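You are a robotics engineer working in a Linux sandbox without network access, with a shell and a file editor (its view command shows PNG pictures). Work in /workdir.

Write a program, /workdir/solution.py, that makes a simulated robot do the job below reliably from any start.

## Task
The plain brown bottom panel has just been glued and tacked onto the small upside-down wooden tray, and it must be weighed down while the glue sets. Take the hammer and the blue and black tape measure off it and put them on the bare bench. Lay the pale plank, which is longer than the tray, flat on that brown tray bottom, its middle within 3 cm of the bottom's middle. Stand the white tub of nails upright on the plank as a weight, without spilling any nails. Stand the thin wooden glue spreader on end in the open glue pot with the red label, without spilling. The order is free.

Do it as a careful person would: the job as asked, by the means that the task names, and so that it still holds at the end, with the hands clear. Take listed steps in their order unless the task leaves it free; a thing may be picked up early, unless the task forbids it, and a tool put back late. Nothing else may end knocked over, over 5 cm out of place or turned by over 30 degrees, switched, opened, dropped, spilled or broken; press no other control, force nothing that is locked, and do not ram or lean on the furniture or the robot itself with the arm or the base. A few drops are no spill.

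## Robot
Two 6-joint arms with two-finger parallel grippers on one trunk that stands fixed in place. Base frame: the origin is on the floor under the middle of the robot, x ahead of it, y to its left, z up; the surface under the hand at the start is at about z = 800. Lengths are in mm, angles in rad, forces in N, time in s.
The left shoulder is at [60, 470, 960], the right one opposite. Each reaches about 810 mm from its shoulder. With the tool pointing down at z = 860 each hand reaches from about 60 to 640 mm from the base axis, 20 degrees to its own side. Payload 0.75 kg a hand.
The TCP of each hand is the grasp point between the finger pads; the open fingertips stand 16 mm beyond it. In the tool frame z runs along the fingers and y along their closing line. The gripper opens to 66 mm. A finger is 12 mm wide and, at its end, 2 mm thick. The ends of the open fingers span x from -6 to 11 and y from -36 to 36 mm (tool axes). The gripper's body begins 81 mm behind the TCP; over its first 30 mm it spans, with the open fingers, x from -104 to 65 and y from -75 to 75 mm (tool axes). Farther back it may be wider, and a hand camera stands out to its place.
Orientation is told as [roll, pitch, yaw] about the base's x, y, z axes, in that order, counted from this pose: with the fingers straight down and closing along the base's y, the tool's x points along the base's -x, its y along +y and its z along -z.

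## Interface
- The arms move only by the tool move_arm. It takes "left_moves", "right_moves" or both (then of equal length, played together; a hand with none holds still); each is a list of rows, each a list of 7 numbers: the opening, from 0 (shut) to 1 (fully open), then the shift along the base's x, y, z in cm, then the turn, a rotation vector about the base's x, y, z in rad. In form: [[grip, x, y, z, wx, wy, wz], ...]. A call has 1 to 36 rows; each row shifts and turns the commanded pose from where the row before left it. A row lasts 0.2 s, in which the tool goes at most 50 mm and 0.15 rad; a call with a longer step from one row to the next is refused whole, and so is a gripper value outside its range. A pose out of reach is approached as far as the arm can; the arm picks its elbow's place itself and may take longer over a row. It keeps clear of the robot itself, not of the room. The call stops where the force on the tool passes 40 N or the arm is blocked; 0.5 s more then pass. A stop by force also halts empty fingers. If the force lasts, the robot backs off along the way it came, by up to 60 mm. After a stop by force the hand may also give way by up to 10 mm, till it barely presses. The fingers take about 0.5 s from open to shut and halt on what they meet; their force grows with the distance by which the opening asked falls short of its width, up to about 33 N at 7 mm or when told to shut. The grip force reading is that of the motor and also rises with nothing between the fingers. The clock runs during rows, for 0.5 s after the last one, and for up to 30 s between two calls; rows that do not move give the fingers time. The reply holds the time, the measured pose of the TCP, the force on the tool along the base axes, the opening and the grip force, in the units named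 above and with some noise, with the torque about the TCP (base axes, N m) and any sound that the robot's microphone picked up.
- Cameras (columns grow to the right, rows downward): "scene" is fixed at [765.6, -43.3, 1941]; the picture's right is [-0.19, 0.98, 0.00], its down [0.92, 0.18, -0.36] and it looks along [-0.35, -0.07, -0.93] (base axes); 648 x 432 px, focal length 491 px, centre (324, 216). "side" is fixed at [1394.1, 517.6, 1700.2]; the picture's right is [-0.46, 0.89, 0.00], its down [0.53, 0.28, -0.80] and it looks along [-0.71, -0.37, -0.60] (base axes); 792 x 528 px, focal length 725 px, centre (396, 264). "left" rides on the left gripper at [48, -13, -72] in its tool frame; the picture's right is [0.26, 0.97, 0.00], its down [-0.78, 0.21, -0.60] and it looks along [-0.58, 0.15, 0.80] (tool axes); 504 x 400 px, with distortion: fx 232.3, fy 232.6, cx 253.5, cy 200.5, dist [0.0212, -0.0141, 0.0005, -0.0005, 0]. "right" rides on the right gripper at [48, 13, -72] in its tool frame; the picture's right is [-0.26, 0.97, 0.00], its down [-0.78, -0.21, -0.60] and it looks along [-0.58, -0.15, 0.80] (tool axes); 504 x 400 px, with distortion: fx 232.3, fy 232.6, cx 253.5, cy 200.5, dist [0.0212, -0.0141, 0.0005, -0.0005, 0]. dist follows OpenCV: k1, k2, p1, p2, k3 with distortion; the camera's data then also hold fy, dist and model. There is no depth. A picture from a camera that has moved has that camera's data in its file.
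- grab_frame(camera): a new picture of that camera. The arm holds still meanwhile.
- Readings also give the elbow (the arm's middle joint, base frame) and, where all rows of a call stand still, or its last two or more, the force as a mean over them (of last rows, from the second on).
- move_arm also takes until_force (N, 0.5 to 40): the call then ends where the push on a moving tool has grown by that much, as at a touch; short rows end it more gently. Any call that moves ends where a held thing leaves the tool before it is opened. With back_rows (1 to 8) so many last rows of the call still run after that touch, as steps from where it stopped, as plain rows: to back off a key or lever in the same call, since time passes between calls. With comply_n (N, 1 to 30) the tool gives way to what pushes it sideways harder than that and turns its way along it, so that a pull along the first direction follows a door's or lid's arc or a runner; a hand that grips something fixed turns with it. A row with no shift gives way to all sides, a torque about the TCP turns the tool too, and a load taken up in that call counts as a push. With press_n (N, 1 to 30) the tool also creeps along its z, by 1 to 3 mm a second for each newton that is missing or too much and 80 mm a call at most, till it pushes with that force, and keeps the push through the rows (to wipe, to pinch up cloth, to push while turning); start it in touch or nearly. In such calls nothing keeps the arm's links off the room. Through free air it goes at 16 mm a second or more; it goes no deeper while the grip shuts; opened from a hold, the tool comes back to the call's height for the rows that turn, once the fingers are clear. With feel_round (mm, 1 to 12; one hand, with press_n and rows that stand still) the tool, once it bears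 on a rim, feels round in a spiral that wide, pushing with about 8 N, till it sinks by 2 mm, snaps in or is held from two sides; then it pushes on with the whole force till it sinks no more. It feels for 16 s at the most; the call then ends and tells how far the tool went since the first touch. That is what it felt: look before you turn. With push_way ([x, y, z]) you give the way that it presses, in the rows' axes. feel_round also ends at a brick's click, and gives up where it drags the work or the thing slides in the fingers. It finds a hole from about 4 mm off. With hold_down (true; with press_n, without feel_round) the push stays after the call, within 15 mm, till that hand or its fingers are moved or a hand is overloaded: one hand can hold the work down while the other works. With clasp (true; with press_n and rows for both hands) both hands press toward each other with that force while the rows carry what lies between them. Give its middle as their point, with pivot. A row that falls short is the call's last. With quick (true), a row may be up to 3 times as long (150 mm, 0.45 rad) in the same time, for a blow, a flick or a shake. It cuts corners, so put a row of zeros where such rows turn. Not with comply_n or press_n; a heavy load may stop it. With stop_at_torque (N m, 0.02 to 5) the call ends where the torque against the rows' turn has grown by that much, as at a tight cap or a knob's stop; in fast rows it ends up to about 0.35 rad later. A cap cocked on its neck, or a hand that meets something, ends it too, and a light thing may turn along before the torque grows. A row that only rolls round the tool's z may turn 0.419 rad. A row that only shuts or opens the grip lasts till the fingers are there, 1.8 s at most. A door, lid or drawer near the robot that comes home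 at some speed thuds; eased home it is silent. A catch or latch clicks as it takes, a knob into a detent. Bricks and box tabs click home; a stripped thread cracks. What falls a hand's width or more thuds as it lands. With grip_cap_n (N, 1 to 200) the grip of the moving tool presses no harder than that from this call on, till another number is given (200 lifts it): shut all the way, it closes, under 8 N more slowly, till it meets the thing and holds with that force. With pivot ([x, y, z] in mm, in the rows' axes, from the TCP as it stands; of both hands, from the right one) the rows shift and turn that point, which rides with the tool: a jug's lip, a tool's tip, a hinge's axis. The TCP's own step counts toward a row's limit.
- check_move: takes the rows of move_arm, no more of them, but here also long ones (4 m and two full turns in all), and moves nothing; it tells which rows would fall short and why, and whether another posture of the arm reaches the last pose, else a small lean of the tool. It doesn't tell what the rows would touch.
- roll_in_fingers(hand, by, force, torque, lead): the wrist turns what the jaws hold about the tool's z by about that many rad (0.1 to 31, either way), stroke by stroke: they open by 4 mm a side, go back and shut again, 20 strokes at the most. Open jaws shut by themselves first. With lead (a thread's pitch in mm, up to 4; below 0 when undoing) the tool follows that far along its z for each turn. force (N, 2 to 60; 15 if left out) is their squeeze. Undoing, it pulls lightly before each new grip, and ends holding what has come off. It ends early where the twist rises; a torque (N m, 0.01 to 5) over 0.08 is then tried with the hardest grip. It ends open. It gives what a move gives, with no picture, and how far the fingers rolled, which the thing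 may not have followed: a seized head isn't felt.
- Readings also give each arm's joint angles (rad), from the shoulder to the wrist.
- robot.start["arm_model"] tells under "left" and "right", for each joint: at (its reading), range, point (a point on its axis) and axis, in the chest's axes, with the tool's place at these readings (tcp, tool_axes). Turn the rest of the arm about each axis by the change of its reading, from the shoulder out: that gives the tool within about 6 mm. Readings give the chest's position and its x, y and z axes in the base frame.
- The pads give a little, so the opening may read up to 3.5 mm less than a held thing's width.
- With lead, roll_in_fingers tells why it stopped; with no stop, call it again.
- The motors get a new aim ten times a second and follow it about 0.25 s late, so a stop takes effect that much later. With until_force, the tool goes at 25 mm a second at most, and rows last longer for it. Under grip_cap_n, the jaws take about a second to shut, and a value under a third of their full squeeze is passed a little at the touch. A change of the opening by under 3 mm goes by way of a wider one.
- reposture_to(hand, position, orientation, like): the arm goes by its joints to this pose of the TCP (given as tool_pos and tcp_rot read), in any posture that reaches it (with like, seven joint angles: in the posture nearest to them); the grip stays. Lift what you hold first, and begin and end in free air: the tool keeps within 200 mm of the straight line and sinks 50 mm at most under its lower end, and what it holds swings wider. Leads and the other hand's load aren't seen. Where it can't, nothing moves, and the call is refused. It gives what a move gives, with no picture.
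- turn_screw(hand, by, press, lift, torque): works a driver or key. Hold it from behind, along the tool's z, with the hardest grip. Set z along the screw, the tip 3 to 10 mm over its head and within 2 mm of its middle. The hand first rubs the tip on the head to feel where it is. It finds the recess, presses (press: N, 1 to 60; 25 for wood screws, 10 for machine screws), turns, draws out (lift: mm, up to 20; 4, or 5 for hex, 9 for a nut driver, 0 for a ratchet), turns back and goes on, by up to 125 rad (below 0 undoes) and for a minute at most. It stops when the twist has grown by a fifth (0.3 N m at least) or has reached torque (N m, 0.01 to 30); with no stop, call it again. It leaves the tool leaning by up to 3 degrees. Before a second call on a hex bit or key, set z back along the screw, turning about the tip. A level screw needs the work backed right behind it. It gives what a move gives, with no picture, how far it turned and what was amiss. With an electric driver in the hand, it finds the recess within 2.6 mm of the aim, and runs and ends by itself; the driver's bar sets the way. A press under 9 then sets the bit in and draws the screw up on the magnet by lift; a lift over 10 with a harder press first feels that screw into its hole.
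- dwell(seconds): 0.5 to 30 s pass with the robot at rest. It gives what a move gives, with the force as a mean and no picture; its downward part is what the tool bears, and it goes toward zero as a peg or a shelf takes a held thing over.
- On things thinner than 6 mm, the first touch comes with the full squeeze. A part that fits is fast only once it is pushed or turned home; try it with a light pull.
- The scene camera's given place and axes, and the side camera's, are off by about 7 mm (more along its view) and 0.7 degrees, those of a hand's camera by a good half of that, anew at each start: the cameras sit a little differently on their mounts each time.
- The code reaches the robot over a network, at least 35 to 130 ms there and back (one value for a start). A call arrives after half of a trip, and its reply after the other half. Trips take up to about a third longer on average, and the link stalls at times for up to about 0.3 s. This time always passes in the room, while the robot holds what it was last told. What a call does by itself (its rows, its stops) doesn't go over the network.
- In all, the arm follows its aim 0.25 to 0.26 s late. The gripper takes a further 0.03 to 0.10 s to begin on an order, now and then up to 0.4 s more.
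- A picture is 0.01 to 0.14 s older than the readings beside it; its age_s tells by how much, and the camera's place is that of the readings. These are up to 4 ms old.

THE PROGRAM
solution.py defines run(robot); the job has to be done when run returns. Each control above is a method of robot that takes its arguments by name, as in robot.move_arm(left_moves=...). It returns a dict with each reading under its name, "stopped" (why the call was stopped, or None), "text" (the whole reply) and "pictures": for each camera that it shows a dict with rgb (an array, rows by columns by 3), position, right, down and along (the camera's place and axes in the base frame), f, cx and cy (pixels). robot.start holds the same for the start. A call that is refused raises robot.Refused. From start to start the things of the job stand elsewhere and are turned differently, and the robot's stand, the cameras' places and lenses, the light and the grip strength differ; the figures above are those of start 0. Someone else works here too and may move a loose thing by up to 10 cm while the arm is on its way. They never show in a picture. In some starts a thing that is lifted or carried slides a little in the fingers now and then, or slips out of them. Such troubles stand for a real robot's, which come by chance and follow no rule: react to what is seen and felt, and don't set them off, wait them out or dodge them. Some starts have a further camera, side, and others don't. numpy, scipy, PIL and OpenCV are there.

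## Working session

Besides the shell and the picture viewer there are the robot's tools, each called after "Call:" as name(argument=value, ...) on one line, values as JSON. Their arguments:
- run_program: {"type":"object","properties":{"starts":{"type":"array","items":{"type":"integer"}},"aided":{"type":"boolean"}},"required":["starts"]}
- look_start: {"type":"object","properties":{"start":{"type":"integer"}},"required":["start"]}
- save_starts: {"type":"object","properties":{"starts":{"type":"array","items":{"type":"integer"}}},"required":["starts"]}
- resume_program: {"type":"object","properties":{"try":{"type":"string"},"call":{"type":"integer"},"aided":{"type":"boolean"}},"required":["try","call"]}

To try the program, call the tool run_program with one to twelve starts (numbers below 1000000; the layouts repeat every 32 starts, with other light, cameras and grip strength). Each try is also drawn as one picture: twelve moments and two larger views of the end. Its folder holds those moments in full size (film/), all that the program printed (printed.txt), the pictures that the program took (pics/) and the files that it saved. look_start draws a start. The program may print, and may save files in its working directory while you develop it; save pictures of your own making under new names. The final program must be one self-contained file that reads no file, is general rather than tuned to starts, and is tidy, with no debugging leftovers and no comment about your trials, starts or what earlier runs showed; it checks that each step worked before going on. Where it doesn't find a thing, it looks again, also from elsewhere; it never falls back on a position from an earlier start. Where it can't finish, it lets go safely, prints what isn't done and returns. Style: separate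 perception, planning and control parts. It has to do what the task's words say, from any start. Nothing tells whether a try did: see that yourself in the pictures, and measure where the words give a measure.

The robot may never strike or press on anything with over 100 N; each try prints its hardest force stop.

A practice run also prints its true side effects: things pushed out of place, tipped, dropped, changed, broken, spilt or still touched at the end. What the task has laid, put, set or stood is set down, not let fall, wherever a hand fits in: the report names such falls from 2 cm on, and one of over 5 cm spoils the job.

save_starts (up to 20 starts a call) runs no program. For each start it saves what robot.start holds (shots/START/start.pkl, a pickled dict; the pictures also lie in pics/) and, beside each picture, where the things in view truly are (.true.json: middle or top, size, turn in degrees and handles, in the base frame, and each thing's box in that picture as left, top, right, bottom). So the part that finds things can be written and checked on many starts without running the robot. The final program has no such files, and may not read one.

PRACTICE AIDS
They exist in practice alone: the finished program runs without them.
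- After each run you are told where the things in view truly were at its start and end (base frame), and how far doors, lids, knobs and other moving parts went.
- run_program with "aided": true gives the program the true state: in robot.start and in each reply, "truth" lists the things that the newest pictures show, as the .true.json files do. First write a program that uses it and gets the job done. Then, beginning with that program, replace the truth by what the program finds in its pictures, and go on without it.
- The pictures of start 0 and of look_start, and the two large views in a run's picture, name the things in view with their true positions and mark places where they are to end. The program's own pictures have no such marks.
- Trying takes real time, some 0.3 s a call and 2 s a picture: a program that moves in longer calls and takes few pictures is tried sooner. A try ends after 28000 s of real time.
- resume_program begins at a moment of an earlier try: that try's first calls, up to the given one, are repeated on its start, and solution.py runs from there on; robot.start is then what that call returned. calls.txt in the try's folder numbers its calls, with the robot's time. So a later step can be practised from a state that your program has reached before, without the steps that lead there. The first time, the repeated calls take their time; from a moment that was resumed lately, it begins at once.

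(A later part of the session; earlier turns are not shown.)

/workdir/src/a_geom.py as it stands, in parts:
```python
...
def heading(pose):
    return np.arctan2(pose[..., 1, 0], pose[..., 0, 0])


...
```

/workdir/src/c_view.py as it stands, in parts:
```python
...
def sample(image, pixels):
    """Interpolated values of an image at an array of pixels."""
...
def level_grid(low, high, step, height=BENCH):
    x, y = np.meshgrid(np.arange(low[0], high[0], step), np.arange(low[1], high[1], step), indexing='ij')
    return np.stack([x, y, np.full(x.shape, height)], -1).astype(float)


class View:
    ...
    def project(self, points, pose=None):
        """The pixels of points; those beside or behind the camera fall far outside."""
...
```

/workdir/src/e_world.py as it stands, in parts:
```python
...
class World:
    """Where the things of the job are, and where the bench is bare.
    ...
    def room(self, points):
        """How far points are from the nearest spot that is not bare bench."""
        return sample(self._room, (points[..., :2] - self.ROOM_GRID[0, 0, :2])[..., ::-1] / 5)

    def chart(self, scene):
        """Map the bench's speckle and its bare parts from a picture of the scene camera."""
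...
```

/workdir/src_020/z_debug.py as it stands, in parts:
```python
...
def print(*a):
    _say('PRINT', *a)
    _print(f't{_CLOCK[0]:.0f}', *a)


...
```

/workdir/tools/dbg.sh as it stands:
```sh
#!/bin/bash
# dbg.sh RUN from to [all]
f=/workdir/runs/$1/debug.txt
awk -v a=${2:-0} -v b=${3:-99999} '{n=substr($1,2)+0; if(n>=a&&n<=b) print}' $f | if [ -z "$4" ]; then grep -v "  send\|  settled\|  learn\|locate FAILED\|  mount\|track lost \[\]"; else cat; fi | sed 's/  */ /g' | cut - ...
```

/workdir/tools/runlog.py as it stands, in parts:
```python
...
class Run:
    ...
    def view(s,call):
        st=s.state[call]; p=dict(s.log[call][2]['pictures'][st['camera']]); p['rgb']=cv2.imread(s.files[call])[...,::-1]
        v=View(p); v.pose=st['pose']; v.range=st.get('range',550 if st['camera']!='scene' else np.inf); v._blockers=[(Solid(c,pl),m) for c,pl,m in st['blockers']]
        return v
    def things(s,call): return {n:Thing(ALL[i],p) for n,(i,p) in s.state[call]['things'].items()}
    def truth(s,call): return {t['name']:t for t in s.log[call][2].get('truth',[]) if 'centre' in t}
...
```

Call:
run_program(starts=[160,161,163,165,166,169,171,175,177,183,186,188], aided=true)

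```text
start 160: the program ran to its end; ended at 531 s after 256 calls; force stops 0; side effects: none; picture: runs/027_start160/film.png
truly, at the start (base frame, mm): tape measure middle [504.0, -19.0, 885.0], turned -85.0 degrees; concrete bench top [980.0, 60.0, 800.0], turned 90.0 degrees; hammer middle [585.0, 4.0, 863.0], turned 90.0 degrees; plank middle [389.0, -35.0, 810.0], turned 90.0 degrees; tray bottom middle [560.0, 52.0, 849.0], turned 90.0 degrees; nail tub middle [466.0, 278.0, 827.0], turned -29.0 degrees; glue spreader middle [492.0, 459.0, 805.0], turned -22.0 degrees; glue pot top [313.0, 256.0, 804.0], turned 158.0 degrees; glue pot middle [313.0, 256.0, 858.0], turned 158.0 degrees; sanding block middle [360.0, -570.0, 815.0], turned 98.0 degrees; tray frame middle [530.0, -635.0, 823.0], turned 94.0 degrees; tray frame middle [560.0, 52.0, 823.0], turned 90.0 degrees; long slat middle [495.0, -910.0, 806.0], turned 88.0 degrees; short slat middle [350.0, -950.0, 806.0], turned 86.0 degrees; short slat middle [420.0, -955.0, 806.0], turned 93.0 degrees; long slat middle [570.0, -915.0, 806.0], turned 92.0 degrees
truly, at the end (base frame, mm): tape measure middle [429.0, -283.0, 833.0], turned -88.0 degrees; concrete bench top [980.0, 60.0, 800.0], turned 90.0 degrees; hammer middle [686.0, 262.0, 811.0], turned 121.0 degrees; plank middle [561.0, 52.0, 862.0], turned 91.0 degrees; tray bottom middle [560.0, 52.0, 849.0], turned 90.0 degrees; nail tub middle [559.0, 47.0, 899.0], turned -16.0 degrees; glue spreader middle [325.0, 246.0, 898.0], turned -48.0 degrees; glue pot top [313.0, 256.0, 804.0], turned 158.0 degrees; timber block middle [400.0, 800.0, 822.0], turned 95.0 degrees; short slat middle [350.0, -950.0, 806.0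], turned 86.0 degrees; sanding block middle [360.0, -570.0, 815.0], turned 98.0 degrees
t186 Setback: the hammer slipped out of the fingers
t531 cpu 180 calls 257

start 161: the program ran to its end; ended at 563 s after 297 calls; force stops 7, the hardest at 40 N; side effects: none; picture: runs/027_start161/film.png
truly, at the start (base frame, mm): tape measure middle [535.0, -100.0, 885.0], turned 90.0 degrees; concrete bench top [930.0, 10.0, 800.0], turned 90.0 degrees; hammer middle [610.0, -88.0, 863.0], turned 90.0 degrees; plank middle [319.0, -13.0, 810.0], turned 90.0 degrees; tray bottom middle [585.0, -40.0, 849.0], turned 90.0 degrees; nail tub middle [622.0, 215.0, 827.0], turned 72.0 degrees; glue spreader middle [420.0, 425.0, 805.0], turned 144.0 degrees; sanding block middle [310.0, -620.0, 815.0], turned 98.0 degrees; tray frame middle [480.0, -685.0, 823.0], turned 94.0 degrees; glue pot middle [418.0, 250.0, 858.0], turned 18.0 degrees; long slat middle [445.0, -960.0, 806.0], turned 88.0 degrees; short slat middle [300.0, -1000.0, 806.0], turned 86.0 degrees; dry leaf middle [655.0, -622.0, 803.0], turned 33.0 degrees; short slat middle [370.0, -1005.0, 806.0], turned 93.0 degrees; long slat middle [520.0, -965.0, 806.0], turned 92.0 degrees; dry leaf middle [691.0, -558.0, 805.0], turned -61.0 degrees
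truly, at the end (base frame, mm): tape measure middle [539.0, -296.0, 833.0], turned 91.0 degrees; hammer middle [453.0, -317.0, 811.0], turned 97.0 degrees; plank middle [586.0, -44.0, 862.0], turned 76.0 degrees; tray bottom middle [585.0, -40.0, 849.0], turned 90.0 degrees; nail tub middle [587.0, -45.0, 899.0], turned 24.0 degrees; glue spreader middle [402.0, 257.0, 897.0], turned 158.0 degrees; glue pot top [418.0, 250.0, 804.0], turned 18.0 degrees; timber block middle [350.0, 750.0, 822.0], turned 95.0 degrees; sanding block middle [310.0, -620.0, 815.0], turned 98.0 degrees; short slat middle [300.0, -1000.0, 806.0], turned 86.0 degrees
t194 Setback: the right arm stopped in row 4 (right hand): the force on the tool passed its limit at 40 N (the readings are from after the stop); the commanded pose is now the measured one
t199 Setback: the right arm stopped in row 4 (right hand): the force on the tool passed its limit at 40 N (the readings are from after the stop); the commanded pose is now the measured one
t204 Setback: the right arm stopped in row 1 (right hand): the force on the tool passed its limit at 40 N (the readings are from after the stop); the commanded pose is now the measured one
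t209 Setback: the right arm stopped in row 3 (right hand): the force on the tool passed its limit at 40 N (the readings are from after the stop); the commanded pose is now the measured one
t216 Setback: the right arm stopped in row 3 (right hand): the force on the tool passed its limit at 40 N (the readings are from after the stop); the commanded pose is now the measured one
t221 Setback: the right arm stopped in row 2 (right hand): the force on the tool passed its limit at 40 N (the readings are from after the stop); the commanded pose is now the measured one
t227 Setback: the right arm stopped in row 4 (right hand): the force on the tool passed its limit at 40 N (the readings are from after the stop); the commanded pose is now the measured one
t562 cpu 186 calls 298

start 163: the program ran to its end; ended at 403 s after 227 calls; force stops 0; side effects: none; picture: runs/027_start163/film.png
truly, at the start (base frame, mm): tape measure middle [414.0, -32.0, 885.0], turned 96.0 degrees; concrete bench top [930.0, 60.0, 800.0], turned 90.0 degrees; hammer middle [499.0, -38.0, 863.0], turned 90.0 degrees; plank middle [264.0, 73.0, 810.0], turned 90.0 degrees; tray bottom middle [474.0, 10.0, 849.0], turned 90.0 degrees; nail tub middle [527.0, 264.0, 827.0], turned 78.0 degrees; glue spreader middle [423.0, 533.0, 805.0], turned -91.0 degrees; glue pot top [357.0, 253.0, 804.0], turned -34.0 degrees; tray frame middle [474.0, 10.0, 823.0], turned 90.0 degrees; glue pot middle [357.0, 253.0, 858.0], turned -34.0 degrees; glue pot lid middle [650.0, 450.0, 805.0], turned 90.0 degrees
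truly, at the end (base frame, mm): tape measure middle [453.0, -238.0, 833.0], turned 96.0 degrees; concrete bench top [930.0, 60.0, 800.0], turned 90.0 degrees; hammer middle [362.0, -280.0, 811.0], turned 97.0 degrees; plank middle [477.0, 11.0, 862.0], turned 83.0 degrees; tray bottom middle [474.0, 10.0, 849.0], turned 90.0 degrees; nail tub middle [479.0, 10.0, 899.0], turned 72.0 degrees; glue spreader middle [371.0, 246.0, 898.0], turned -33.0 degrees; glue pot top [357.0, 253.0, 804.0], turned -34.0 degrees; timber block middle [350.0, 800.0, 822.0], turned 95.0 degrees; sanding block middle [310.0, -570.0, 815.0], turned 98.0 degrees; short slat middle [300.0, -950.0, 806.0], turned 86.0 degrees; short slat middle [370.0, -955.0, 806.0], turned 93.0 degrees
t403 cpu 134 calls 228

start 165: the program ran to its end; ended at 434 s after 239 calls; force stops 0; side effects: none; picture: runs/027_start165/film.png
truly, at the start (base frame, mm): tape measure middle [460.0, -66.0, 885.0], turned 90.0 degrees; concrete bench top [930.0, 110.0, 800.0], turned 90.0 degrees; hammer middle [535.0, -54.0, 863.0], turned 90.0 degrees; plank middle [342.0, -161.0, 810.0], turned 90.0 degrees; tray bottom middle [510.0, -6.0, 849.0], turned 90.0 degrees; nail tub middle [552.0, 254.0, 827.0], turned -152.0 degrees; glue spreader middle [484.0, 438.0, 805.0], turned 43.0 degrees; glue pot top [319.0, 146.0, 804.0], turned -89.0 degrees; glue pot middle [319.0, 146.0, 858.0], turned -89.0 degrees; tray frame middle [510.0, -6.0, 823.0], turned 90.0 degrees; dry leaf middle [618.0, -330.0, 805.0], turned 26.0 degrees
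truly, at the end (base frame, mm): tape measure middle [534.0, -309.0, 833.0], turned 91.0 degrees; hammer middle [381.0, 251.0, 811.0], turned 121.0 degrees; plank middle [513.0, -4.0, 862.0], turned 83.0 degrees; tray bottom middle [510.0, -6.0, 849.0], turned 90.0 degrees; nail tub middle [514.0, -10.0, 899.0], turned 169.0 degrees; glue spreader middle [331.0, 131.0, 905.0], turned -49.0 degrees; glue pot top [319.0, 146.0, 804.0], turned -89.0 degrees; timber block middle [350.0, 850.0, 822.0], turned 95.0 degrees; short slat middle [300.0, -900.0, 806.0], turned 86.0 degrees; sanding block middle [310.0, -520.0, 815.0], turned 98.0 degrees
t242 Not where it was: plank
t434 cpu 140 calls 240

start 166: the program ran to its end; ended at 538 s after 286 calls; force stops 0; side effects: leaf was pushed out of place; picture: runs/027_start166/film.png
truly, at the start (base frame, mm): tape measure middle [510.0, -221.0, 885.0], turned 90.0 degrees; concrete bench top [980.0, 60.0, 800.0], turned 90.0 degrees; hammer middle [585.0, -209.0, 863.0], turned 90.0 degrees; plank middle [433.0, -201.0, 810.0], turned 90.0 degrees; tray bottom middle [560.0, -161.0, 849.0], turned 90.0 degrees; nail tub middle [611.0, 125.0, 827.0], turned 60.0 degrees; glue spreader middle [458.0, 330.0, 805.0], turned -46.0 degrees; glue pot top [455.0, 156.0, 804.0], turned 88.0 degrees; glue pot middle [455.0, 156.0, 858.0], turned 88.0 degrees; tray frame middle [560.0, -161.0, 823.0], turned 90.0 degrees; twig middle [722.0, 140.0, 801.0], turned 29.0 degrees
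truly, at the end (base frame, mm): tape measure middle [494.0, -448.0, 833.0], turned 90.0 degrees; concrete bench top [980.0, 60.0, 800.0], turned 90.0 degrees; hammer middle [637.0, -487.0, 811.0], turned 120.0 degrees; plank middle [562.0, -162.0, 862.0], turned 90.0 degrees; tray bottom middle [560.0, -161.0, 849.0], turned 90.0 degrees; nail tub middle [564.0, -163.0, 899.0], turned 1.0 degrees; glue spreader middle [437.0, 146.0, 905.0], turned -153.0 degrees; glue pot top [455.0, 156.0, 804.0], turned 88.0 degrees; short slat middle [350.0, -950.0, 806.0], turned 86.0 degrees; sanding block middle [360.0, -570.0, 815.0], turned 98.0 degrees
t454 Setback: not where it was: glue spreader
t538 cpu 160 calls 287

start 169: the program ran to its end; ended at 550 s after 285 calls; force stops 0; side effects: none; picture: runs/027_start169/film.png
truly, at the start (base frame, mm): tape measure middle [510.0, -153.0, 885.0], turned 90.0 degrees; concrete bench top [980.0, 60.0, 800.0], turned 90.0 degrees; hammer middle [585.0, -141.0, 863.0], turned 90.0 degrees; plank middle [371.0, -154.0, 810.0], turned 90.0 degrees; tray bottom middle [560.0, -93.0, 849.0], turned 90.0 degrees; nail tub middle [551.0, 174.0, 827.0], turned 75.0 degrees; glue spreader middle [407.0, 419.0, 805.0], turned 105.0 degrees; glue pot top [402.0, 223.0, 804.0], turned -159.0 degrees; glue pot middle [402.0, 223.0, 858.0], turned -159.0 degrees; sanding block middle [360.0, -570.0, 815.0], turned 98.0 degrees; tray frame middle [530.0, -635.0, 823.0], turned 94.0 degrees; short slat middle [350.0, -950.0, 806.0], turned 86.0 degrees; long slat middle [495.0, -910.0, 806.0], turned 88.0 degrees; short slat middle [420.0, -955.0, 806.0], turned 93.0 degrees; long slat middle [570.0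, -915.0, 806.0], turned 92.0 degrees
truly, at the end (base frame, mm): tape measure middle [555.0, -405.0, 833.0], turned 92.0 degrees; concrete bench top [980.0, 60.0, 800.0], turned 90.0 degrees; hammer middle [457.0, -373.0, 811.0], turned 61.0 degrees; plank middle [562.0, -94.0, 862.0], turned 89.0 degrees; tray bottom middle [560.0, -93.0, 849.0], turned 90.0 degrees; nail tub middle [557.0, -95.0, 899.0], turned 6.0 degrees; glue spreader middle [413.0, 240.0, 904.0], turned 62.0 degrees; glue pot top [402.0, 223.0, 804.0], turned -159.0 degrees; timber block middle [400.0, 800.0, 822.0], turned 95.0 degrees; short slat middle [350.0, -950.0, 806.0], turned 86.0 degrees; sanding block middle [360.0, -570.0, 815.0], turned 98.0 degrees
t167 Not where it was: hammer
t167 Setback: the way to the hammer has to be planned anew
t550 cpu 174 calls 286

start 171: the program ran to its end; ended at 435 s after 221 calls; force stops 0; side effects: none; picture: runs/027_start171/film.png
truly, at the start (base frame, mm): tape measure middle [457.0, -85.0, 885.0], turned -91.0 degrees; concrete bench top [930.0, 60.0, 800.0], turned 90.0 degrees; hammer middle [536.0, -84.0, 863.0], turned 90.0 degrees; plank middle [354.0, -146.0, 810.0], turned 90.0 degrees; tray bottom middle [510.0, -36.0, 849.0], turned 90.0 degrees; nail tub middle [571.0, 208.0, 827.0], turned 164.0 degrees; glue spreader middle [421.0, 441.0, 805.0], turned 33.0 degrees; glue pot top [313.0, 242.0, 804.0], turned -54.0 degrees; glue pot middle [313.0, 242.0, 858.0], turned -54.0 degrees; tray frame middle [510.0, -36.0, 823.0], turned 90.0 degrees; dry leaf middle [619.0, -380.0, 805.0], turned 26.0 degrees
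truly, at the end (base frame, mm): tape measure middle [581.0, -286.0, 833.0], turned -91.0 degrees; concrete bench top [930.0, 60.0, 800.0], turned 90.0 degrees; hammer middle [451.0, -357.0, 811.0], turned 81.0 degrees; plank middle [513.0, -48.0, 862.0], turned 90.0 degrees; tray bottom middle [510.0, -36.0, 849.0], turned 90.0 degrees; nail tub middle [514.0, -37.0, 899.0], turned 134.0 degrees; glue spreader middle [322.0, 231.0, 899.0], turned -50.0 degrees; glue pot top [313.0, 242.0, 804.0], turned -54.0 degrees; timber block middle [350.0, 800.0, 822.0], turned 95.0 degrees; sanding block middle [310.0, -570.0, 815.0], turned 98.0 degrees; short slat middle [300.0, -950.0, 806.0], turned 86.0 degrees; short slat middle [370.0, -955.0, 806.0], turned 93.0 degrees
t434 cpu 141 calls 222

start 175: the program ran to its end; ended at 781 s after 466 calls; force stops 8, the hardest at 40 N; side effects: none; picture: runs/027_start175/film.png
truly, at the start (base frame, mm): tape measure middle [511.0, -176.0, 885.0], turned 90.0 degrees; concrete bench top [980.0, 60.0, 800.0], turned 90.0 degrees; hammer middle [586.0, -164.0, 863.0], turned 90.0 degrees; plank middle [330.0, -156.0, 810.0], turned 90.0 degrees; tray bottom middle [560.0, -116.0, 849.0], turned 90.0 degrees; nail tub middle [609.0, 106.0, 827.0], turned -152.0 degrees; glue spreader middle [506.0, 379.0, 805.0], turned -89.0 degrees; glue pot top [335.0, 197.0, 804.0], turned -116.0 degrees; glue pot middle [335.0, 197.0, 858.0], turned -116.0 degrees; sanding block middle [360.0, -570.0, 815.0], turned 98.0 degrees; tray frame middle [530.0, -635.0, 823.0], turned 94.0 degrees; short slat middle [350.0, -950.0, 806.0], turned 86.0 degrees; short slat middle [420.0, -955.0, 806.0], turned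 93.0 degrees; long slat middle [495.0, -910.0, 806.0], turned 88.0 degrees; tray frame middle [560.0, -116.0, 823.0], turned 90.0 degrees; long slat middle [570.0, -915.0, 806.0], turned 92.0 degrees
truly, at the end (base frame, mm): tape measure middle [541.0, -370.0, 833.0], turned 91.0 degrees; concrete bench top [980.0, 60.0, 800.0], turned 90.0 degrees; hammer middle [409.0, -370.0, 811.0], turned 60.0 degrees; plank middle [591.0, -118.0, 862.0], turned -105.0 degrees; tray bottom middle [589.0, -116.0, 849.0], turned 75.0 degrees; nail tub middle [593.0, -120.0, 899.0], turned 97.0 degrees; glue spreader middle [341.0, 212.0, 898.0], turned 60.0 degrees; glue pot top [335.0, 197.0, 804.0], turned -116.0 degrees; timber block middle [400.0, 800.0, 822.0], turned 95.0 degrees; short slat middle [350.0, -950.0, 806.0], turned 86.0 degrees; sanding block middle [360.0, -570.0, 815.0], turned 98.0 degrees
t247 Not where it was: plank
t296 Setback: no clear way for the plank
t564 Setback: the right arm stopped in row 3 (right hand): the force on the tool passed its limit at 40 N (the readings are from after the stop); the commanded pose is now the measured one
t572 Setback: the right arm stopped in row 4 (right hand): the force on the tool passed its limit at 40 N (the readings are from after the stop); the commanded pose is now the measured one
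t578 Setback: the right arm stopped in row 2 (right hand): the force on the tool passed its limit at 40 N (the readings are from after the stop); the commanded pose is now the measured one
t584 Setback: the right arm stopped in row 2 (right hand): the force on the tool passed its limit at 40 N (the readings are from after the stop); the commanded pose is now the measured one
t590 Setback: the right arm stopped in row 4 (right hand): the force on the tool passed its limit at 40 N (the readings are from after the stop); the commanded pose is now the measured one
t595 Setback: the right arm stopped in row 6 (right hand): the force on the tool passed its limit at 40 N (the readings are from after the stop); the commanded pose is now the measured one
t601 Setback: the right arm stopped in row 4 (right hand): the force on the tool passed its limit at 40 N (the readings are from after the stop); the commanded pose is now the measured one
t604 Setback: no clear way for the nail tub
t610 Setback: the right arm stopped in row 4 (right hand): the force on the tool passed its limit at 40 N (the readings are from after the stop); the commanded pose is now the measured one
t781 cpu 213 calls 467

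start 177: the program ran to its end; ended at 596 s after 333 calls; force stops 0; side effects: none; picture: runs/027_start177/film.png
truly, at the start (base frame, mm): tape measure middle [460.0, -128.0, 885.0], turned 90.0 degrees; concrete bench top [930.0, 60.0, 800.0], turned 90.0 degrees; hammer middle [536.0, -116.0, 863.0], turned 90.0 degrees; plank middle [374.0, -147.0, 810.0], turned 90.0 degrees; tray bottom middle [510.0, -68.0, 849.0], turned 90.0 degrees; nail tub middle [483.0, 169.0, 827.0], turned -69.0 degrees; glue spreader middle [359.0, 474.0, 805.0], turned 35.0 degrees; glue pot top [261.0, 148.0, 804.0], turned -2.0 degrees; glue pot middle [261.0, 148.0, 858.0], turned -2.0 degrees; tray frame middle [510.0, -68.0, 823.0], turned 90.0 degrees
truly, at the end (base frame, mm): tape measure middle [369.0, -406.0, 833.0], turned 91.0 degrees; concrete bench top [930.0, 60.0, 800.0], turned 90.0 degrees; hammer middle [477.0, -373.0, 811.0], turned 82.0 degrees; plank middle [510.0, -77.0, 862.0], turned 76.0 degrees; tray bottom middle [510.0, -68.0, 849.0], turned 90.0 degrees; nail tub middle [514.0, -73.0, 899.0], turned -44.0 degrees; glue spreader middle [277.0, 146.0, 898.0], turned -19.0 degrees; glue pot top [261.0, 148.0, 804.0], turned -2.0 degrees; timber block middle [350.0, 800.0, 822.0], turned 95.0 degrees; sanding block middle [310.0, -570.0, 815.0], turned 98.0 degrees; short slat middle [300.0, -950.0, 806.0], turned 86.0 degrees; short slat middle [370.0, -955.0, 806.0], turned 93.0 degrees
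t396 Setback: the glue spreader has swung in the fingers
t481 Setback: the glue spreader has swung in the fingers
t596 cpu 184 calls 334

start 183: the program ran to its end; ended at 483 s after 273 calls; force stops 0; side effects: none; picture: runs/027_start183/film.png
truly, at the start (base frame, mm): tape measure middle [510.0, -148.0, 885.0], turned 90.0 degrees; concrete bench top [980.0, 10.0, 800.0], turned 90.0 degrees; hammer middle [585.0, -136.0, 863.0], turned 90.0 degrees; plank middle [383.0, -229.0, 810.0], turned 90.0 degrees; tray bottom middle [560.0, -88.0, 849.0], turned 90.0 degrees; nail tub middle [592.0, 247.0, 827.0], turned -28.0 degrees; glue spreader middle [419.0, 347.0, 805.0], turned 82.0 degrees; glue pot top [334.0, 204.0, 804.0], turned 160.0 degrees; glue pot middle [334.0, 204.0, 858.0], turned 160.0 degrees; sanding block middle [360.0, -620.0, 815.0], turned 98.0 degrees; tray frame middle [530.0, -685.0, 823.0], turned 94.0 degrees; short slat middle [350.0, -1000.0, 806.0], turned 86.0 degrees; tray frame middle [560.0, -88.0, 823.0], turned 90.0 degrees; long slat middle [495.0, -960.0, 806.0], turned 88.0 degrees; short slat middle [420.0, -1005.0, 806.0], turned 93.0 degrees; long slat middle [570.0, -965.0, 806.0], turned 92.0 degrees
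truly, at the end (base frame, mm): tape measure middle [561.0, -395.0, 833.0], turned 91.0 degrees; concrete bench top [980.0, 10.0, 800.0], turned 90.0 degrees; hammer middle [486.0, -386.0, 811.0], turned 75.0 degrees; plank middle [559.0, -85.0, 862.0], turned 90.0 degrees; tray bottom middle [560.0, -88.0, 849.0], turned 90.0 degrees; nail tub middle [561.0, -93.0, 899.0], turned -81.0 degrees; glue spreader middle [338.0, 184.0, 906.0], turned -78.0 degrees; glue pot top [334.0, 204.0, 804.0], turned 160.0 degrees; timber block middle [400.0, 750.0, 822.0], turned 95.0 degrees; sanding block middle [360.0, -620.0, 815.0], turned 98.0 degrees
t483 cpu 155 calls 274

start 186: the program ran to its end; ended at 427 s after 234 calls; force stops 2, the hardest at 40 N; side effects: none; picture: runs/027_start186/film.png
truly, at the start (base frame, mm): tape measure middle [510.0, -107.0, 885.0], turned 90.0 degrees; concrete bench top [980.0, 60.0, 800.0], turned 90.0 degrees; hammer middle [585.0, -95.0, 863.0], turned 90.0 degrees; plank middle [405.0, -178.0, 810.0], turned 90.0 degrees; tray bottom middle [560.0, -47.0, 849.0], turned 90.0 degrees; nail tub middle [605.0, 185.0, 827.0], turned -105.0 degrees; glue spreader middle [412.0, 475.0, 805.0], turned -137.0 degrees; glue pot top [405.0, 328.0, 804.0], turned -18.0 degrees; sanding block middle [360.0, -570.0, 815.0], turned 98.0 degrees; tray frame middle [530.0, -635.0, 823.0], turned 94.0 degrees; glue pot middle [405.0, 328.0, 858.0], turned -18.0 degrees; short slat middle [350.0, -950.0, 806.0], turned 86.0 degrees; long slat middle [495.0, -910.0, 806.0], turned 88.0 degrees; short slat middle [420.0, -955.0, 806.0], turned 93.0 degrees; long slat middle [570.0, -915.0, 806.0], turned 92.0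 degrees; tray frame middle [560.0, -47.0, 823.0], turned 90.0 degrees
truly, at the end (base frame, mm): tape measure middle [580.0, -359.0, 833.0], turned 75.0 degrees; hammer middle [430.0, 157.0, 811.0], turned 95.0 degrees; plank middle [550.0, -46.0, 862.0], turned 104.0 degrees; tray bottom middle [560.0, -47.0, 849.0], turned 90.0 degrees; nail tub middle [556.0, -51.0, 899.0], turned -130.0 degrees; glue spreader middle [415.0, 315.0, 898.0], turned -45.0 degrees; glue pot top [405.0, 328.0, 804.0], turned -17.0 degrees; timber block middle [400.0, 800.0, 822.0], turned 95.0 degrees; short slat middle [350.0, -950.0, 806.0], turned 86.0 degrees; sanding block middle [360.0, -570.0, 815.0], turned 98.0 degrees
t188 Setback: the left arm stopped in row 5 (left hand): the force on the tool passed its limit at 40 N (the readings are from after the stop); the commanded pose is now the measured one
t193 Setback: the left arm stopped in row 4 (left hand): the force on the tool passed its limit at 40 N (the readings are from after the stop); the commanded pose is now the measured one
t427 cpu 152 calls 235

start 188: the program ran to its end; ended at 491 s after 275 calls; force stops 0; side effects: none; picture: runs/027_start188/film.png
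truly, at the start (base frame, mm): tape measure middle [510.0, -193.0, 885.0], turned 90.0 degrees; concrete bench top [980.0, 60.0, 800.0], turned 90.0 degrees; hammer middle [585.0, -181.0, 863.0], turned 90.0 degrees; plank middle [365.0, -271.0, 810.0], turned 90.0 degrees; tray bottom middle [560.0, -133.0, 849.0], turned 90.0 degrees; nail tub middle [590.0, 152.0, 827.0], turned 129.0 degrees; glue spreader middle [365.0, 373.0, 805.0], turned -150.0 degrees; glue pot top [362.0, 91.0, 804.0], turned -72.0 degrees; glue pot middle [362.0, 91.0, 858.0], turned -72.0 degrees; sanding block middle [360.0, -570.0, 815.0], turned 98.0 degrees; short slat middle [350.0, -950.0, 806.0], turned 86.0 degrees; short slat middle [420.0, -955.0, 806.0], turned 93.0 degrees; tray frame middle [530.0, -635.0, 823.0], turned 94.0 degrees; long slat middle [495.0, -910.0, 806.0], turned 88.0 degrees; tray frame middle [560.0, -133.0, 823.0], turned 90.0 degrees; long slat middle [570.0, -915.0, 806.0], turned 92.0 degrees
truly, at the end (base frame, mm): tape measure middle [459.0, -445.0, 833.0], turned 90.0 degrees; hammer middle [613.0, -446.0, 811.0], turned 127.0 degrees; plank middle [560.0, -134.0, 862.0], turned 91.0 degrees; tray bottom middle [560.0, -133.0, 849.0], turned 90.0 degrees; nail tub middle [562.0, -132.0, 899.0], turned 70.0 degrees; glue spreader middle [365.0, 75.0, 898.0], turned -80.0 degrees; glue pot top [362.0, 91.0, 804.0], turned -72.0 degrees; short slat middle [350.0, -950.0, 806.0], turned 86.0 degrees; sanding block middle [360.0, -570.0, 815.0], turned 98.0 degrees
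t231 Not where it was: plank
t491 cpu 159 calls 276
```

```bash
cd /workdir && W=230 tools/dbg.sh 027_start166 0 115 | grep -v "HELD" | head -60; echo; W=230 tools/dbg.sh 027_start175 100 400 | grep -v "HELD\|change" | head -70
```

```text
[6 t25] find ['tray [ 546. -159. 826.] 90', 'plank [ 418. -198. 810.] 90', 'nail tub [598. 128. 827.] 0', 'tape meas [ 497. -218. 886.] 92', 'hammer [ 573. -206. 864.] -89', 'glue pot [442. 159. 858.] 0', 'glue spre [444. 334. 804
[16 t65] find ['tray [ 547. -158. 826.] 90', 'plank [ 419. -198. 810.] 90', 'nail tub [598. 129. 827.] 0', 'tape meas [ 497. -214. 886.] 91', 'hammer [ 573. -205. 864.] -89', 'glue pot [442. 159. 858.] 0', 'glue spre [444. 334. 80
[16 t65] PLAN tape measure aside_goal ('right', 2.6, 'tips', array([ 0., 0., 27.]), 'z', array([ 1.7, -0. , -9.8]), 'direct', True)
[36 t125] TAKEN tape measure open 31.6 grip 33.4
[53 t144] LOWERED [ 2. 0.7 -2.2 0.3 -0.4 -0.4] tape meas [ 477. -444. 831.] 91
[59 t155] PLAN hammer aside_goal ('right', 5.5, 'tips', array([26. , 0. , 6.6]), 'z', array([-3.4, 0.9, -9.3]), 'direct', True)
[80 t196] TAKEN hammer open 25.2 grip 33.9
[96 t219] LOWERED [ 1.7 0.1 -2.1 0.1 -0.3 -0.2] hammer [ 624. -481. 810.] -60
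[103 t234] PLAN plank plank_goal ('right', 2.8, 'tips', array([0. , 0. , 9.9]), 'z', array([ 1.7, -2. , -9.7]), 'direct', True)

[103 t215] PLAN plank plank_goal ('right', 5.5, 'tips', array([0. , 0. , 9.2]), 'z', array([-4.7, 1.2, -8.8]), 'direct', True)
[111 t247] PRINT Not where it was: plank
[130 t267] TAKEN plank open 54.8 grip 25.9
[141 t296] PRINT Setback: no clear way for the plank
[160 t318] LOWERED [ 1.2 1.9 1.6 0.8 -0.5 -0.1] plank [446. -53. 812.] -92
[168 t332] PLAN nail tub aside_goal ('left', 3.1, 'tips', array([-60.2, 13.2, 27. ]), 'z', array([ 1.6, -2.2, -9.6]), 'direct', True)
[187 t363] TAKEN nail tub open 3.5 grip 26.2
[203 t386] LOWERED [ 1.1 -0.4 0.5 -0.4 -0.4 0.4] nail tub [386. 335. 828.] -30
[209 t396] PLAN plank plank_goal ('right', 1.6, 'tips', array([0., 0., 7.]), 'z', array([-4.7, 0.6, -8.8]), 'direct', True)
[227 t422] TAKEN plank open 54.2 grip 26.0
[243 t441] LOWERED [ 2.9 0.4 2.2 0.7 -0.6 -0. ] plank [ 602. -113. 864.] -105
[250 t456] PLAN nail tub tub_goal ('left', 3.4, 'tips', array([-15.9, 59.5, 27. ]), 'z', array([ 0.6, -2.1, -9.8]), 'direct', False)
[266 t482] TAKEN nail tub open 3.5 grip 26.2
[286 t506] LOWERED [ 2.3 -1.2 -1.1 -0.5 -0.7 0.2] nail tub [463. 124. 826.] -30
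[293 t520] PLAN nail tub tub_goal ('right', 2.2, 'tips', array([ 51.3, -35.8, 27. ]), 'z', array([ 2.7, 5.2, -8.1]), 'direct', True)
[313 t554] TAKEN nail tub open 3.1 grip 26.1
[318 t564] STOPPED stopped in row 3 (right hand): the force on the tool passed its limit at 40 N (the readings are from after the stop); the commanded pose is now the measured one | time_s: 563.9 left_tool_pos: [116.6, 761.8, 1118
[318 t564] PRINT Setback: the right arm stopped in row 3 (right hand): the force on the tool passed its limit at 40 N (the readings are from after the stop); the commanded pose is now the measured one
[325 t572] STOPPED stopped in row 4 (right hand): the force on the tool passed its limit at 40 N (the readings are from after the stop); the commanded pose is now the measured one | time_s: 571.6 left_tool_pos: [116.8, 761.9, 1117
[325 t572] PRINT Setback: the right arm stopped in row 4 (right hand): the force on the tool passed its limit at 40 N (the readings are from after the stop); the commanded pose is now the measured one
[330 t578] STOPPED stopped in row 2 (right hand): the force on the tool passed its limit at 40 N (the readings are from after the stop); the commanded pose is now the measured one | time_s: 577.8 left_tool_pos: [116.9, 762.0, 1117
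[330 t578] PRINT Setback: the right arm stopped in row 2 (right hand): the force on the tool passed its limit at 40 N (the readings are from after the stop); the commanded pose is now the measured one
[335 t584] STOPPED stopped in row 2 (right hand): the force on the tool passed its limit at 40 N (the readings are from after the stop); the commanded pose is now the measured one | time_s: 584.1 left_tool_pos: [116.9, 762.0, 1117
[335 t584] PRINT Setback: the right arm stopped in row 2 (right hand): the force on the tool passed its limit at 40 N (the readings are from after the stop); the commanded pose is now the measured one
[340 t590] STOPPED stopped in row 4 (right hand): the force on the tool passed its limit at 40 N (the readings are from after the stop); the commanded pose is now the measured one | time_s: 590.1 left_tool_pos: [116.9, 762.1, 1117
[340 t590] PRINT Setback: the right arm stopped in row 4 (right hand): the force on the tool passed its limit at 40 N (the readings are from after the stop); the commanded pose is now the measured one
[344 t595] STOPPED stopped in row 6 (right hand): the force on the tool passed its limit at 40 N (the readings are from after the stop); the commanded pose is now the measured one | time_s: 594.9 left_tool_pos: [116.9, 762.1, 1117
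[344 t595] PRINT Setback: the right arm stopped in row 6 (right hand): the force on the tool passed its limit at 40 N (the readings are from after the stop); the commanded pose is now the measured one
[350 t601] STOPPED stopped in row 4 (right hand): the force on the tool passed its limit at 40 N (the readings are from after the stop); the commanded pose is now the measured one | time_s: 601.1 left_tool_pos: [116.9, 762.1, 1117
[350 t601] PRINT Setback: the right arm stopped in row 4 (right hand): the force on the tool passed its limit at 40 N (the readings are from after the stop); the commanded pose is now the measured one
[354 t604] PRINT Setback: no clear way for the nail tub
[358 t610] STOPPED stopped in row 4 (right hand): the force on the tool passed its limit at 40 N (the readings are from after the stop); the commanded pose is now the measured one | time_s: 610.2 left_tool_pos: [116.9, 762.1, 1117
[358 t610] PRINT Setback: the right arm stopped in row 4 (right hand): the force on the tool passed its limit at 40 N (the readings are from after the stop); the commanded pose is now the measured one
[376 t632] LOWERED [ 1.4 0.5 1.1 0.9 -0.9 -0.4] nail tub [ 387. -175. 829.] -110
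[381 t642] PLAN nail tub tub_goal ('right', 0.6, 'tips', array([ 54.7, -28.3, 27. ]), 'z', array([-1. , 2.6, -9.6]), 'direct', True)
[399 t669] TAKEN nail tub open 2.9 grip 25.9
```

View /workdir/runs/027_start166/film.png

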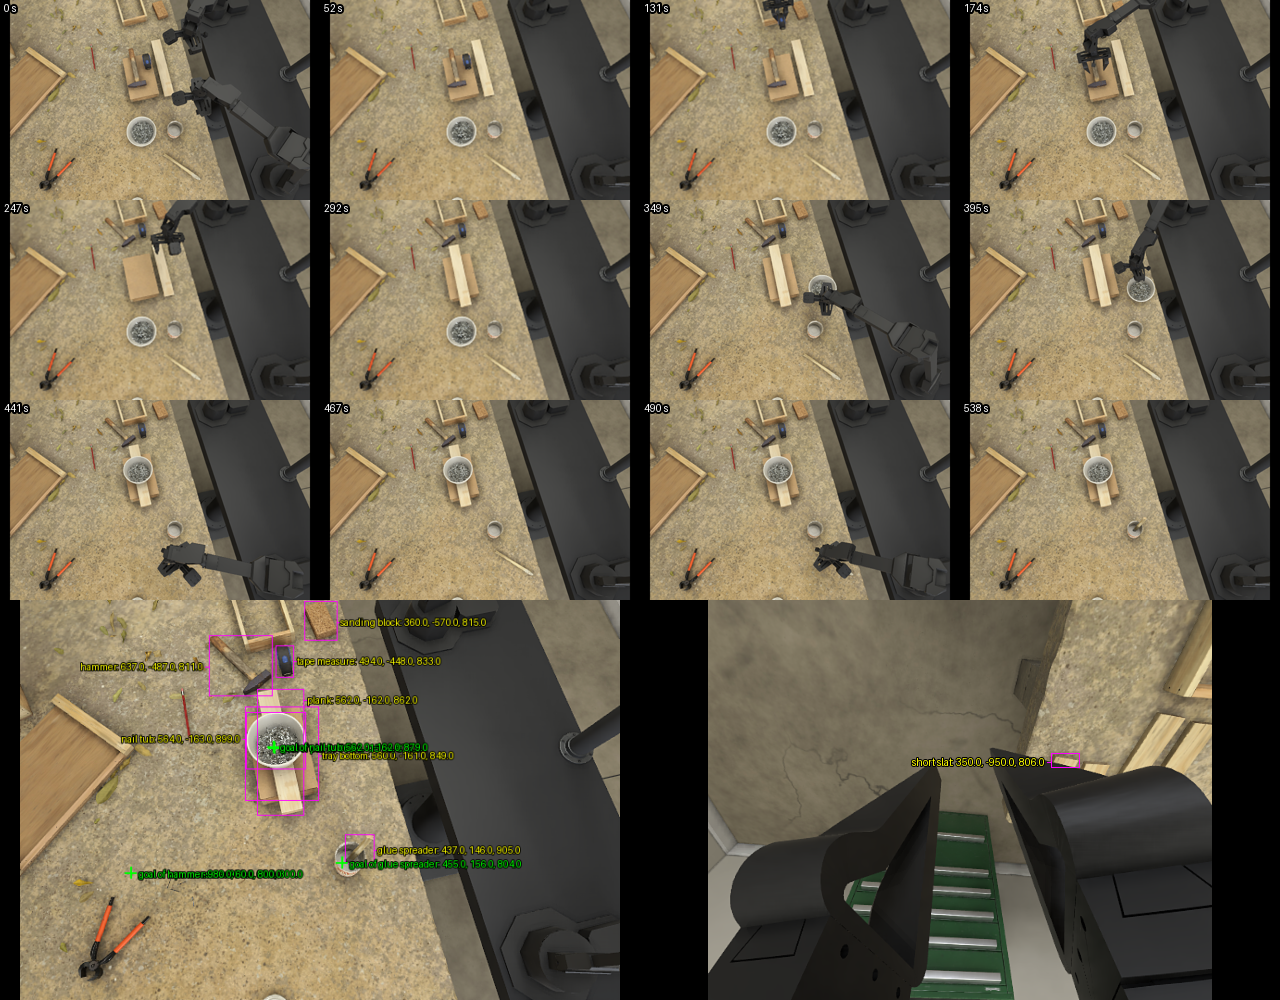

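View /workdir/runs/027_start175/film.png

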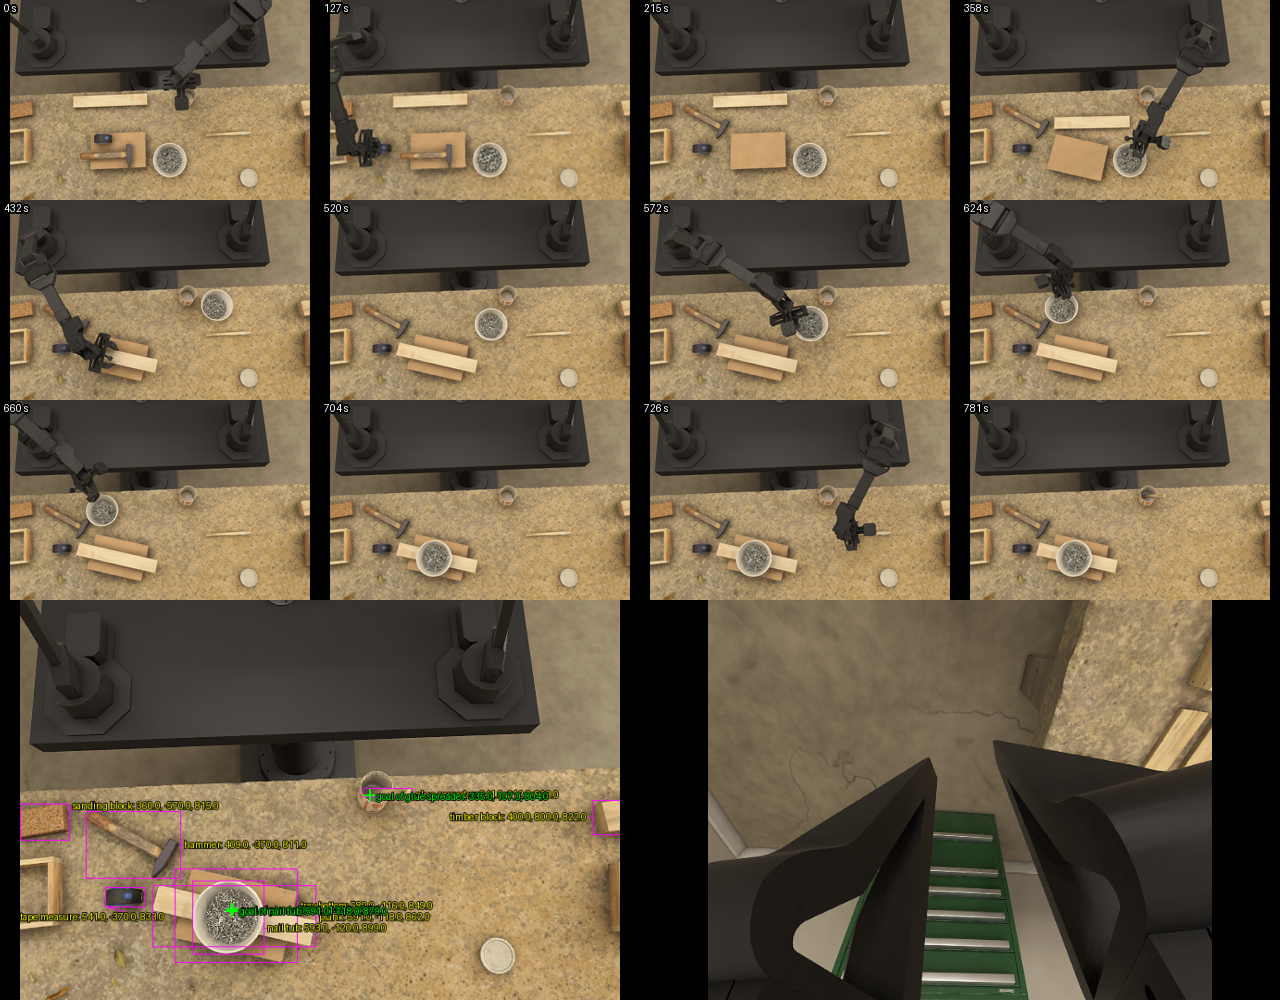

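```bash
cd /workdir/tools && export OMP_NUM_THREADS=1 && python3 - <<'E'
from runlog import *
r=Run('027_start175'); last={}
for s in r.states:
    c=s['call']
    if 100<c<170:
        t=r.truth(c); print(c,s['camera'],[(n,t[n]['centre'],t[n]['yaw'],t[n]['tilt']) for n in ('tray bottom','plank') if n in t], [ (n,x.middle.round(),round(np.degrees(heading(x.pose)))) for n,x in r.things(c).items() if n in('tray',)])
r=Run('027_start166'); seen={}
for i,l in enumerate(r.log):
    for t in l[2].get('truth',[]):
        if 'leaf' in t['name'] and 'centre' in t:
            k=(tuple(np.round(np.array(t['centre'])/4)),round(t['yaw']/4))
            if k not in seen: seen[k]=1; print(i,t['name'],t['centre'],t['yaw'],t.get('size'))
c=[s['call'] for s in r.states if s['camera']=='scene' and 54<s['call']<60][-1]
v=r.view(c); w=World(); w.things=r.things(c); w.chart(v)
G=level_grid((250,-750),(850,-150),0.8); px=v.project(G)
a=sample(v.rgb,px); room=w.room(G); b=a.copy(); b[room<3]=(255,0,0); b[(room>11)&(room<13)]=(0,0,255)
cv2.imwrite('/workdir/view/room.png',np.hstack([a,b])[...,::-1])
E
W=200 ./dbg.sh 027_start175 128 142 all | grep -v "track lost \[\]"
```

```text
103 scene [('tray bottom', [560.0, -116.0, 849.0], 90.0, 0), ('plank', [330.0, -156.0, 810.0], 90.0, 0)] [('tray', array([ 570., -113.,  826.]), 90)]
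107 right [('tray bottom', [560.0, -116.0, 849.0], 90.0, 0), ('plank', [330.0, -156.0, 810.0], 90.0, 0)] [('tray', array([ 570., -113.,  826.]), 90)]
108 scene [('tray bottom', [560.0, -116.0, 849.0], 90.0, 0), ('plank', [330.0, -156.0, 810.0], 90.0, 0)] [('tray', array([ 570., -113.,  826.]), 90)]
110 right [('tray bottom', [560.0, -116.0, 849.0], 90.0, 0), ('plank', [325.0, -198.0, 810.0], 90.0, 0)] [('tray', array([ 570., -113.,  826.]), 90)]
111 scene [('tray bottom', [560.0, -116.0, 849.0], 90.0, 0), ('plank', [324.0, -208.0, 810.0], 90.0, 0)] [('tray', array([ 570., -113.,  826.]), 90)]
114 right [('tray bottom', [560.0, -116.0, 849.0], 90.0, 0), ('plank', [324.0, -208.0, 810.0], 90.0, 0)] [('tray', array([ 570., -113.,  826.]), 90)]
115 scene [('tray bottom', [560.0, -116.0, 849.0], 90.0, 0), ('plank', [324.0, -208.0, 810.0], 90.0, 0)] [('tray', array([ 570., -113.,  826.]), 90)]
118 right [('tray bottom', [560.0, -116.0, 849.0], 90.0, 0), ('plank', [324.0, -208.0, 810.0], 90.0, 0)] [('tray', array([ 570., -113.,  826.]), 90)]
119 scene [('tray bottom', [560.0, -116.0, 849.0], 90.0, 0), ('plank', [324.0, -208.0, 810.0], 90.0, 0)] [('tray', array([ 570., -113.,  826.]), 90)]
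123 right [('tray bottom', [560.0, -116.0, 849.0], 90.0, 0), ('plank', [324.0, -208.0, 810.0], 90.0, 0)] [('tray', array([ 570., -113.,  826.]), 90)]
124 scene [('tray bottom', [560.0, -116.0, 849.0], 90.0, 0), ('plank', [324.0, -208.0, 810.0], 90.0, 0)] [('tray', array([ 570., -113.,  826.]), 90)]
128 right [('tray bottom', [560.0, -116.0, 849.0], 90.0, 0), ('plank', [324.0, -208.0, 810.0], 90.0, 0)] [('tray', array([ 570., -113.,  826.]), 90)]
129 scene [('tray bottom', [560.0, -116.0, 849.0], 90.0, 0), ('plank', [324.0, -208.0, 810.0], 90.0, 0)] [('tray', array([ 570., -113.,  826.]), 90)]
140 right [('tray bottom', [589.0, -116.0, 849.0], 75.0, 0), ('plank', [547.0, -117.0, 870.0], -75.0, 1)] [('tray', array([ 570., -113.,  826.]), 90)]
141 scene [('tray bottom', [589.0, -116.0, 849.0], 75.0, 0), ('plank', [547.0, -117.0, 870.0], -75.0, 1)] [('tray', array([ 570., -113.,  826.]), 90)]
149 right [('tray bottom', [589.0, -116.0, 849.0], 75.0, 0), ('plank', [433.0, -60.0, 831.0], -91.0, 2)] [('tray', array([ 599., -115.,  826.]), 76)]
150 scene [('tray bottom', [589.0, -116.0, 849.0], 75.0, 0), ('plank', [433.0, -60.0, 831.0], -91.0, 2)] [('tray', array([ 599., -115.,  826.]), 76)]
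168 scene [('tray bottom', [589.0, -116.0, 849.0], 75.0, 0), ('plank', [435.0, -56.0, 810.0], -91.0, 0)] [('tray', array([ 599., -115.,  826.]), 76)]
12 dry leaf [668.0, -380.0, 805.0] 26.0 [54.0, 24.0, 10.0]
17 dry leaf [721.0, -391.0, 802.0] 25.0 [18.0, 7.0, 4.0]
17 dry leaf [741.0, -508.0, 805.0] -61.0 [64.0, 16.0, 10.0]
17 dry leaf [813.0, -417.0, 802.0] -9.0 [56.0, 18.0, 4.0]
42 dry leaf [858.0, -574.0, 804.0] 137.0 [35.0, 26.0, 8.0]
60 dry leaf [929.0, -268.0, 804.0] -42.0 [61.0, 23.0, 8.0]
85 dry leaf [705.0, -572.0, 803.0] 33.0 [32.0, 10.0, 6.0]
94 dry leaf [703.0, -571.0, 805.0] 39.0 [32.0, 10.0, 6.0]
95 dry leaf [703.0, -571.0, 806.0] 41.0 [32.0, 10.0, 6.0]
[128 t265] locate FAILED
[130 t267] send r 2 [0. 0. 0. 0. 0. 0.] -> [ 333.7 -196. 822.1] F [5. 9.2 9.9] open 54.8
[130 t267] TAKEN plank open 54.8 grip 25.9
[131 t269] send r 7 [ 0. 0.1 39.4 -0.1 -0.1 -0.2] -> [ 329.4 -202.3 841.4] F [ -1.7 -1.5 -10. ] open 54.8
[132 t270] send r 2 [ 4.2 6.4 4.7 2.1 -1.5 0.5] -> [ 332.6 -197.3 846.2] F [-0.7 -0.4 -8.9] open 54.8
[132 t270] settled 6 1.8
[133 t272] send r 5 [-0. 0.2 51.2 -0.1 -0.1 -0.2] -> [ 334.6 -194.9 896.9] F [ -0.5 -1.1 -11.1] open 54.8
[133 t272] settled 6 3.3
[135 t280] send r 37 [109.7 32.4 -2.9 1.3 -1.6 -84. ] -> [ 447.4 -157.9 911.3] F [-18. -11.7 -1.6] open 54.8
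[136 t282] send r 5 [ -1.1 -3.1 -14. 2.7 1.9 -0.4] -> [ 449.5 -159. 901.3] F [5. 3.8 4.7] open 54.8
[136 t282] settled 6 5.0
[138 t294] send r 56 [109. 34.5 -3.7 1.7 -2.4 -82.7] -> [ 557.5 -125.3 874.9] F [26.2 12.2 0.3] open 54.4
[139 t296] send r 6 [ 3. 1.5 22.5 1.5 -1.3 -0.8] -> [ 558.6 -124.6 882.1] F [ -1.8 0.4 -11.5] open 54.4
[139 t296] settled 6 15.6
[140 t296] learn r [11.4 0.9 4.9 2.1 1.9 -2.3] left over [-0.3 -0.2 -0.1 0.1 -0.1 -0.1]
[140 t296] HELD plank [ 557. -114. 870.] -76 tilt 1.8 TRUE [547.0, -117.0, 870.0] yaw -75.0 tilt 1 z [858.0, 882.0] open 54.4
[141 t296] PRINT Setback: no clear way for the plank
[142 t298] send r 2 [0. 0. 0. 0. 0. 0.] -> [ 559.6 -123.8 884.3] F [ 3.2 1.9 -11.1] open 54.4
```

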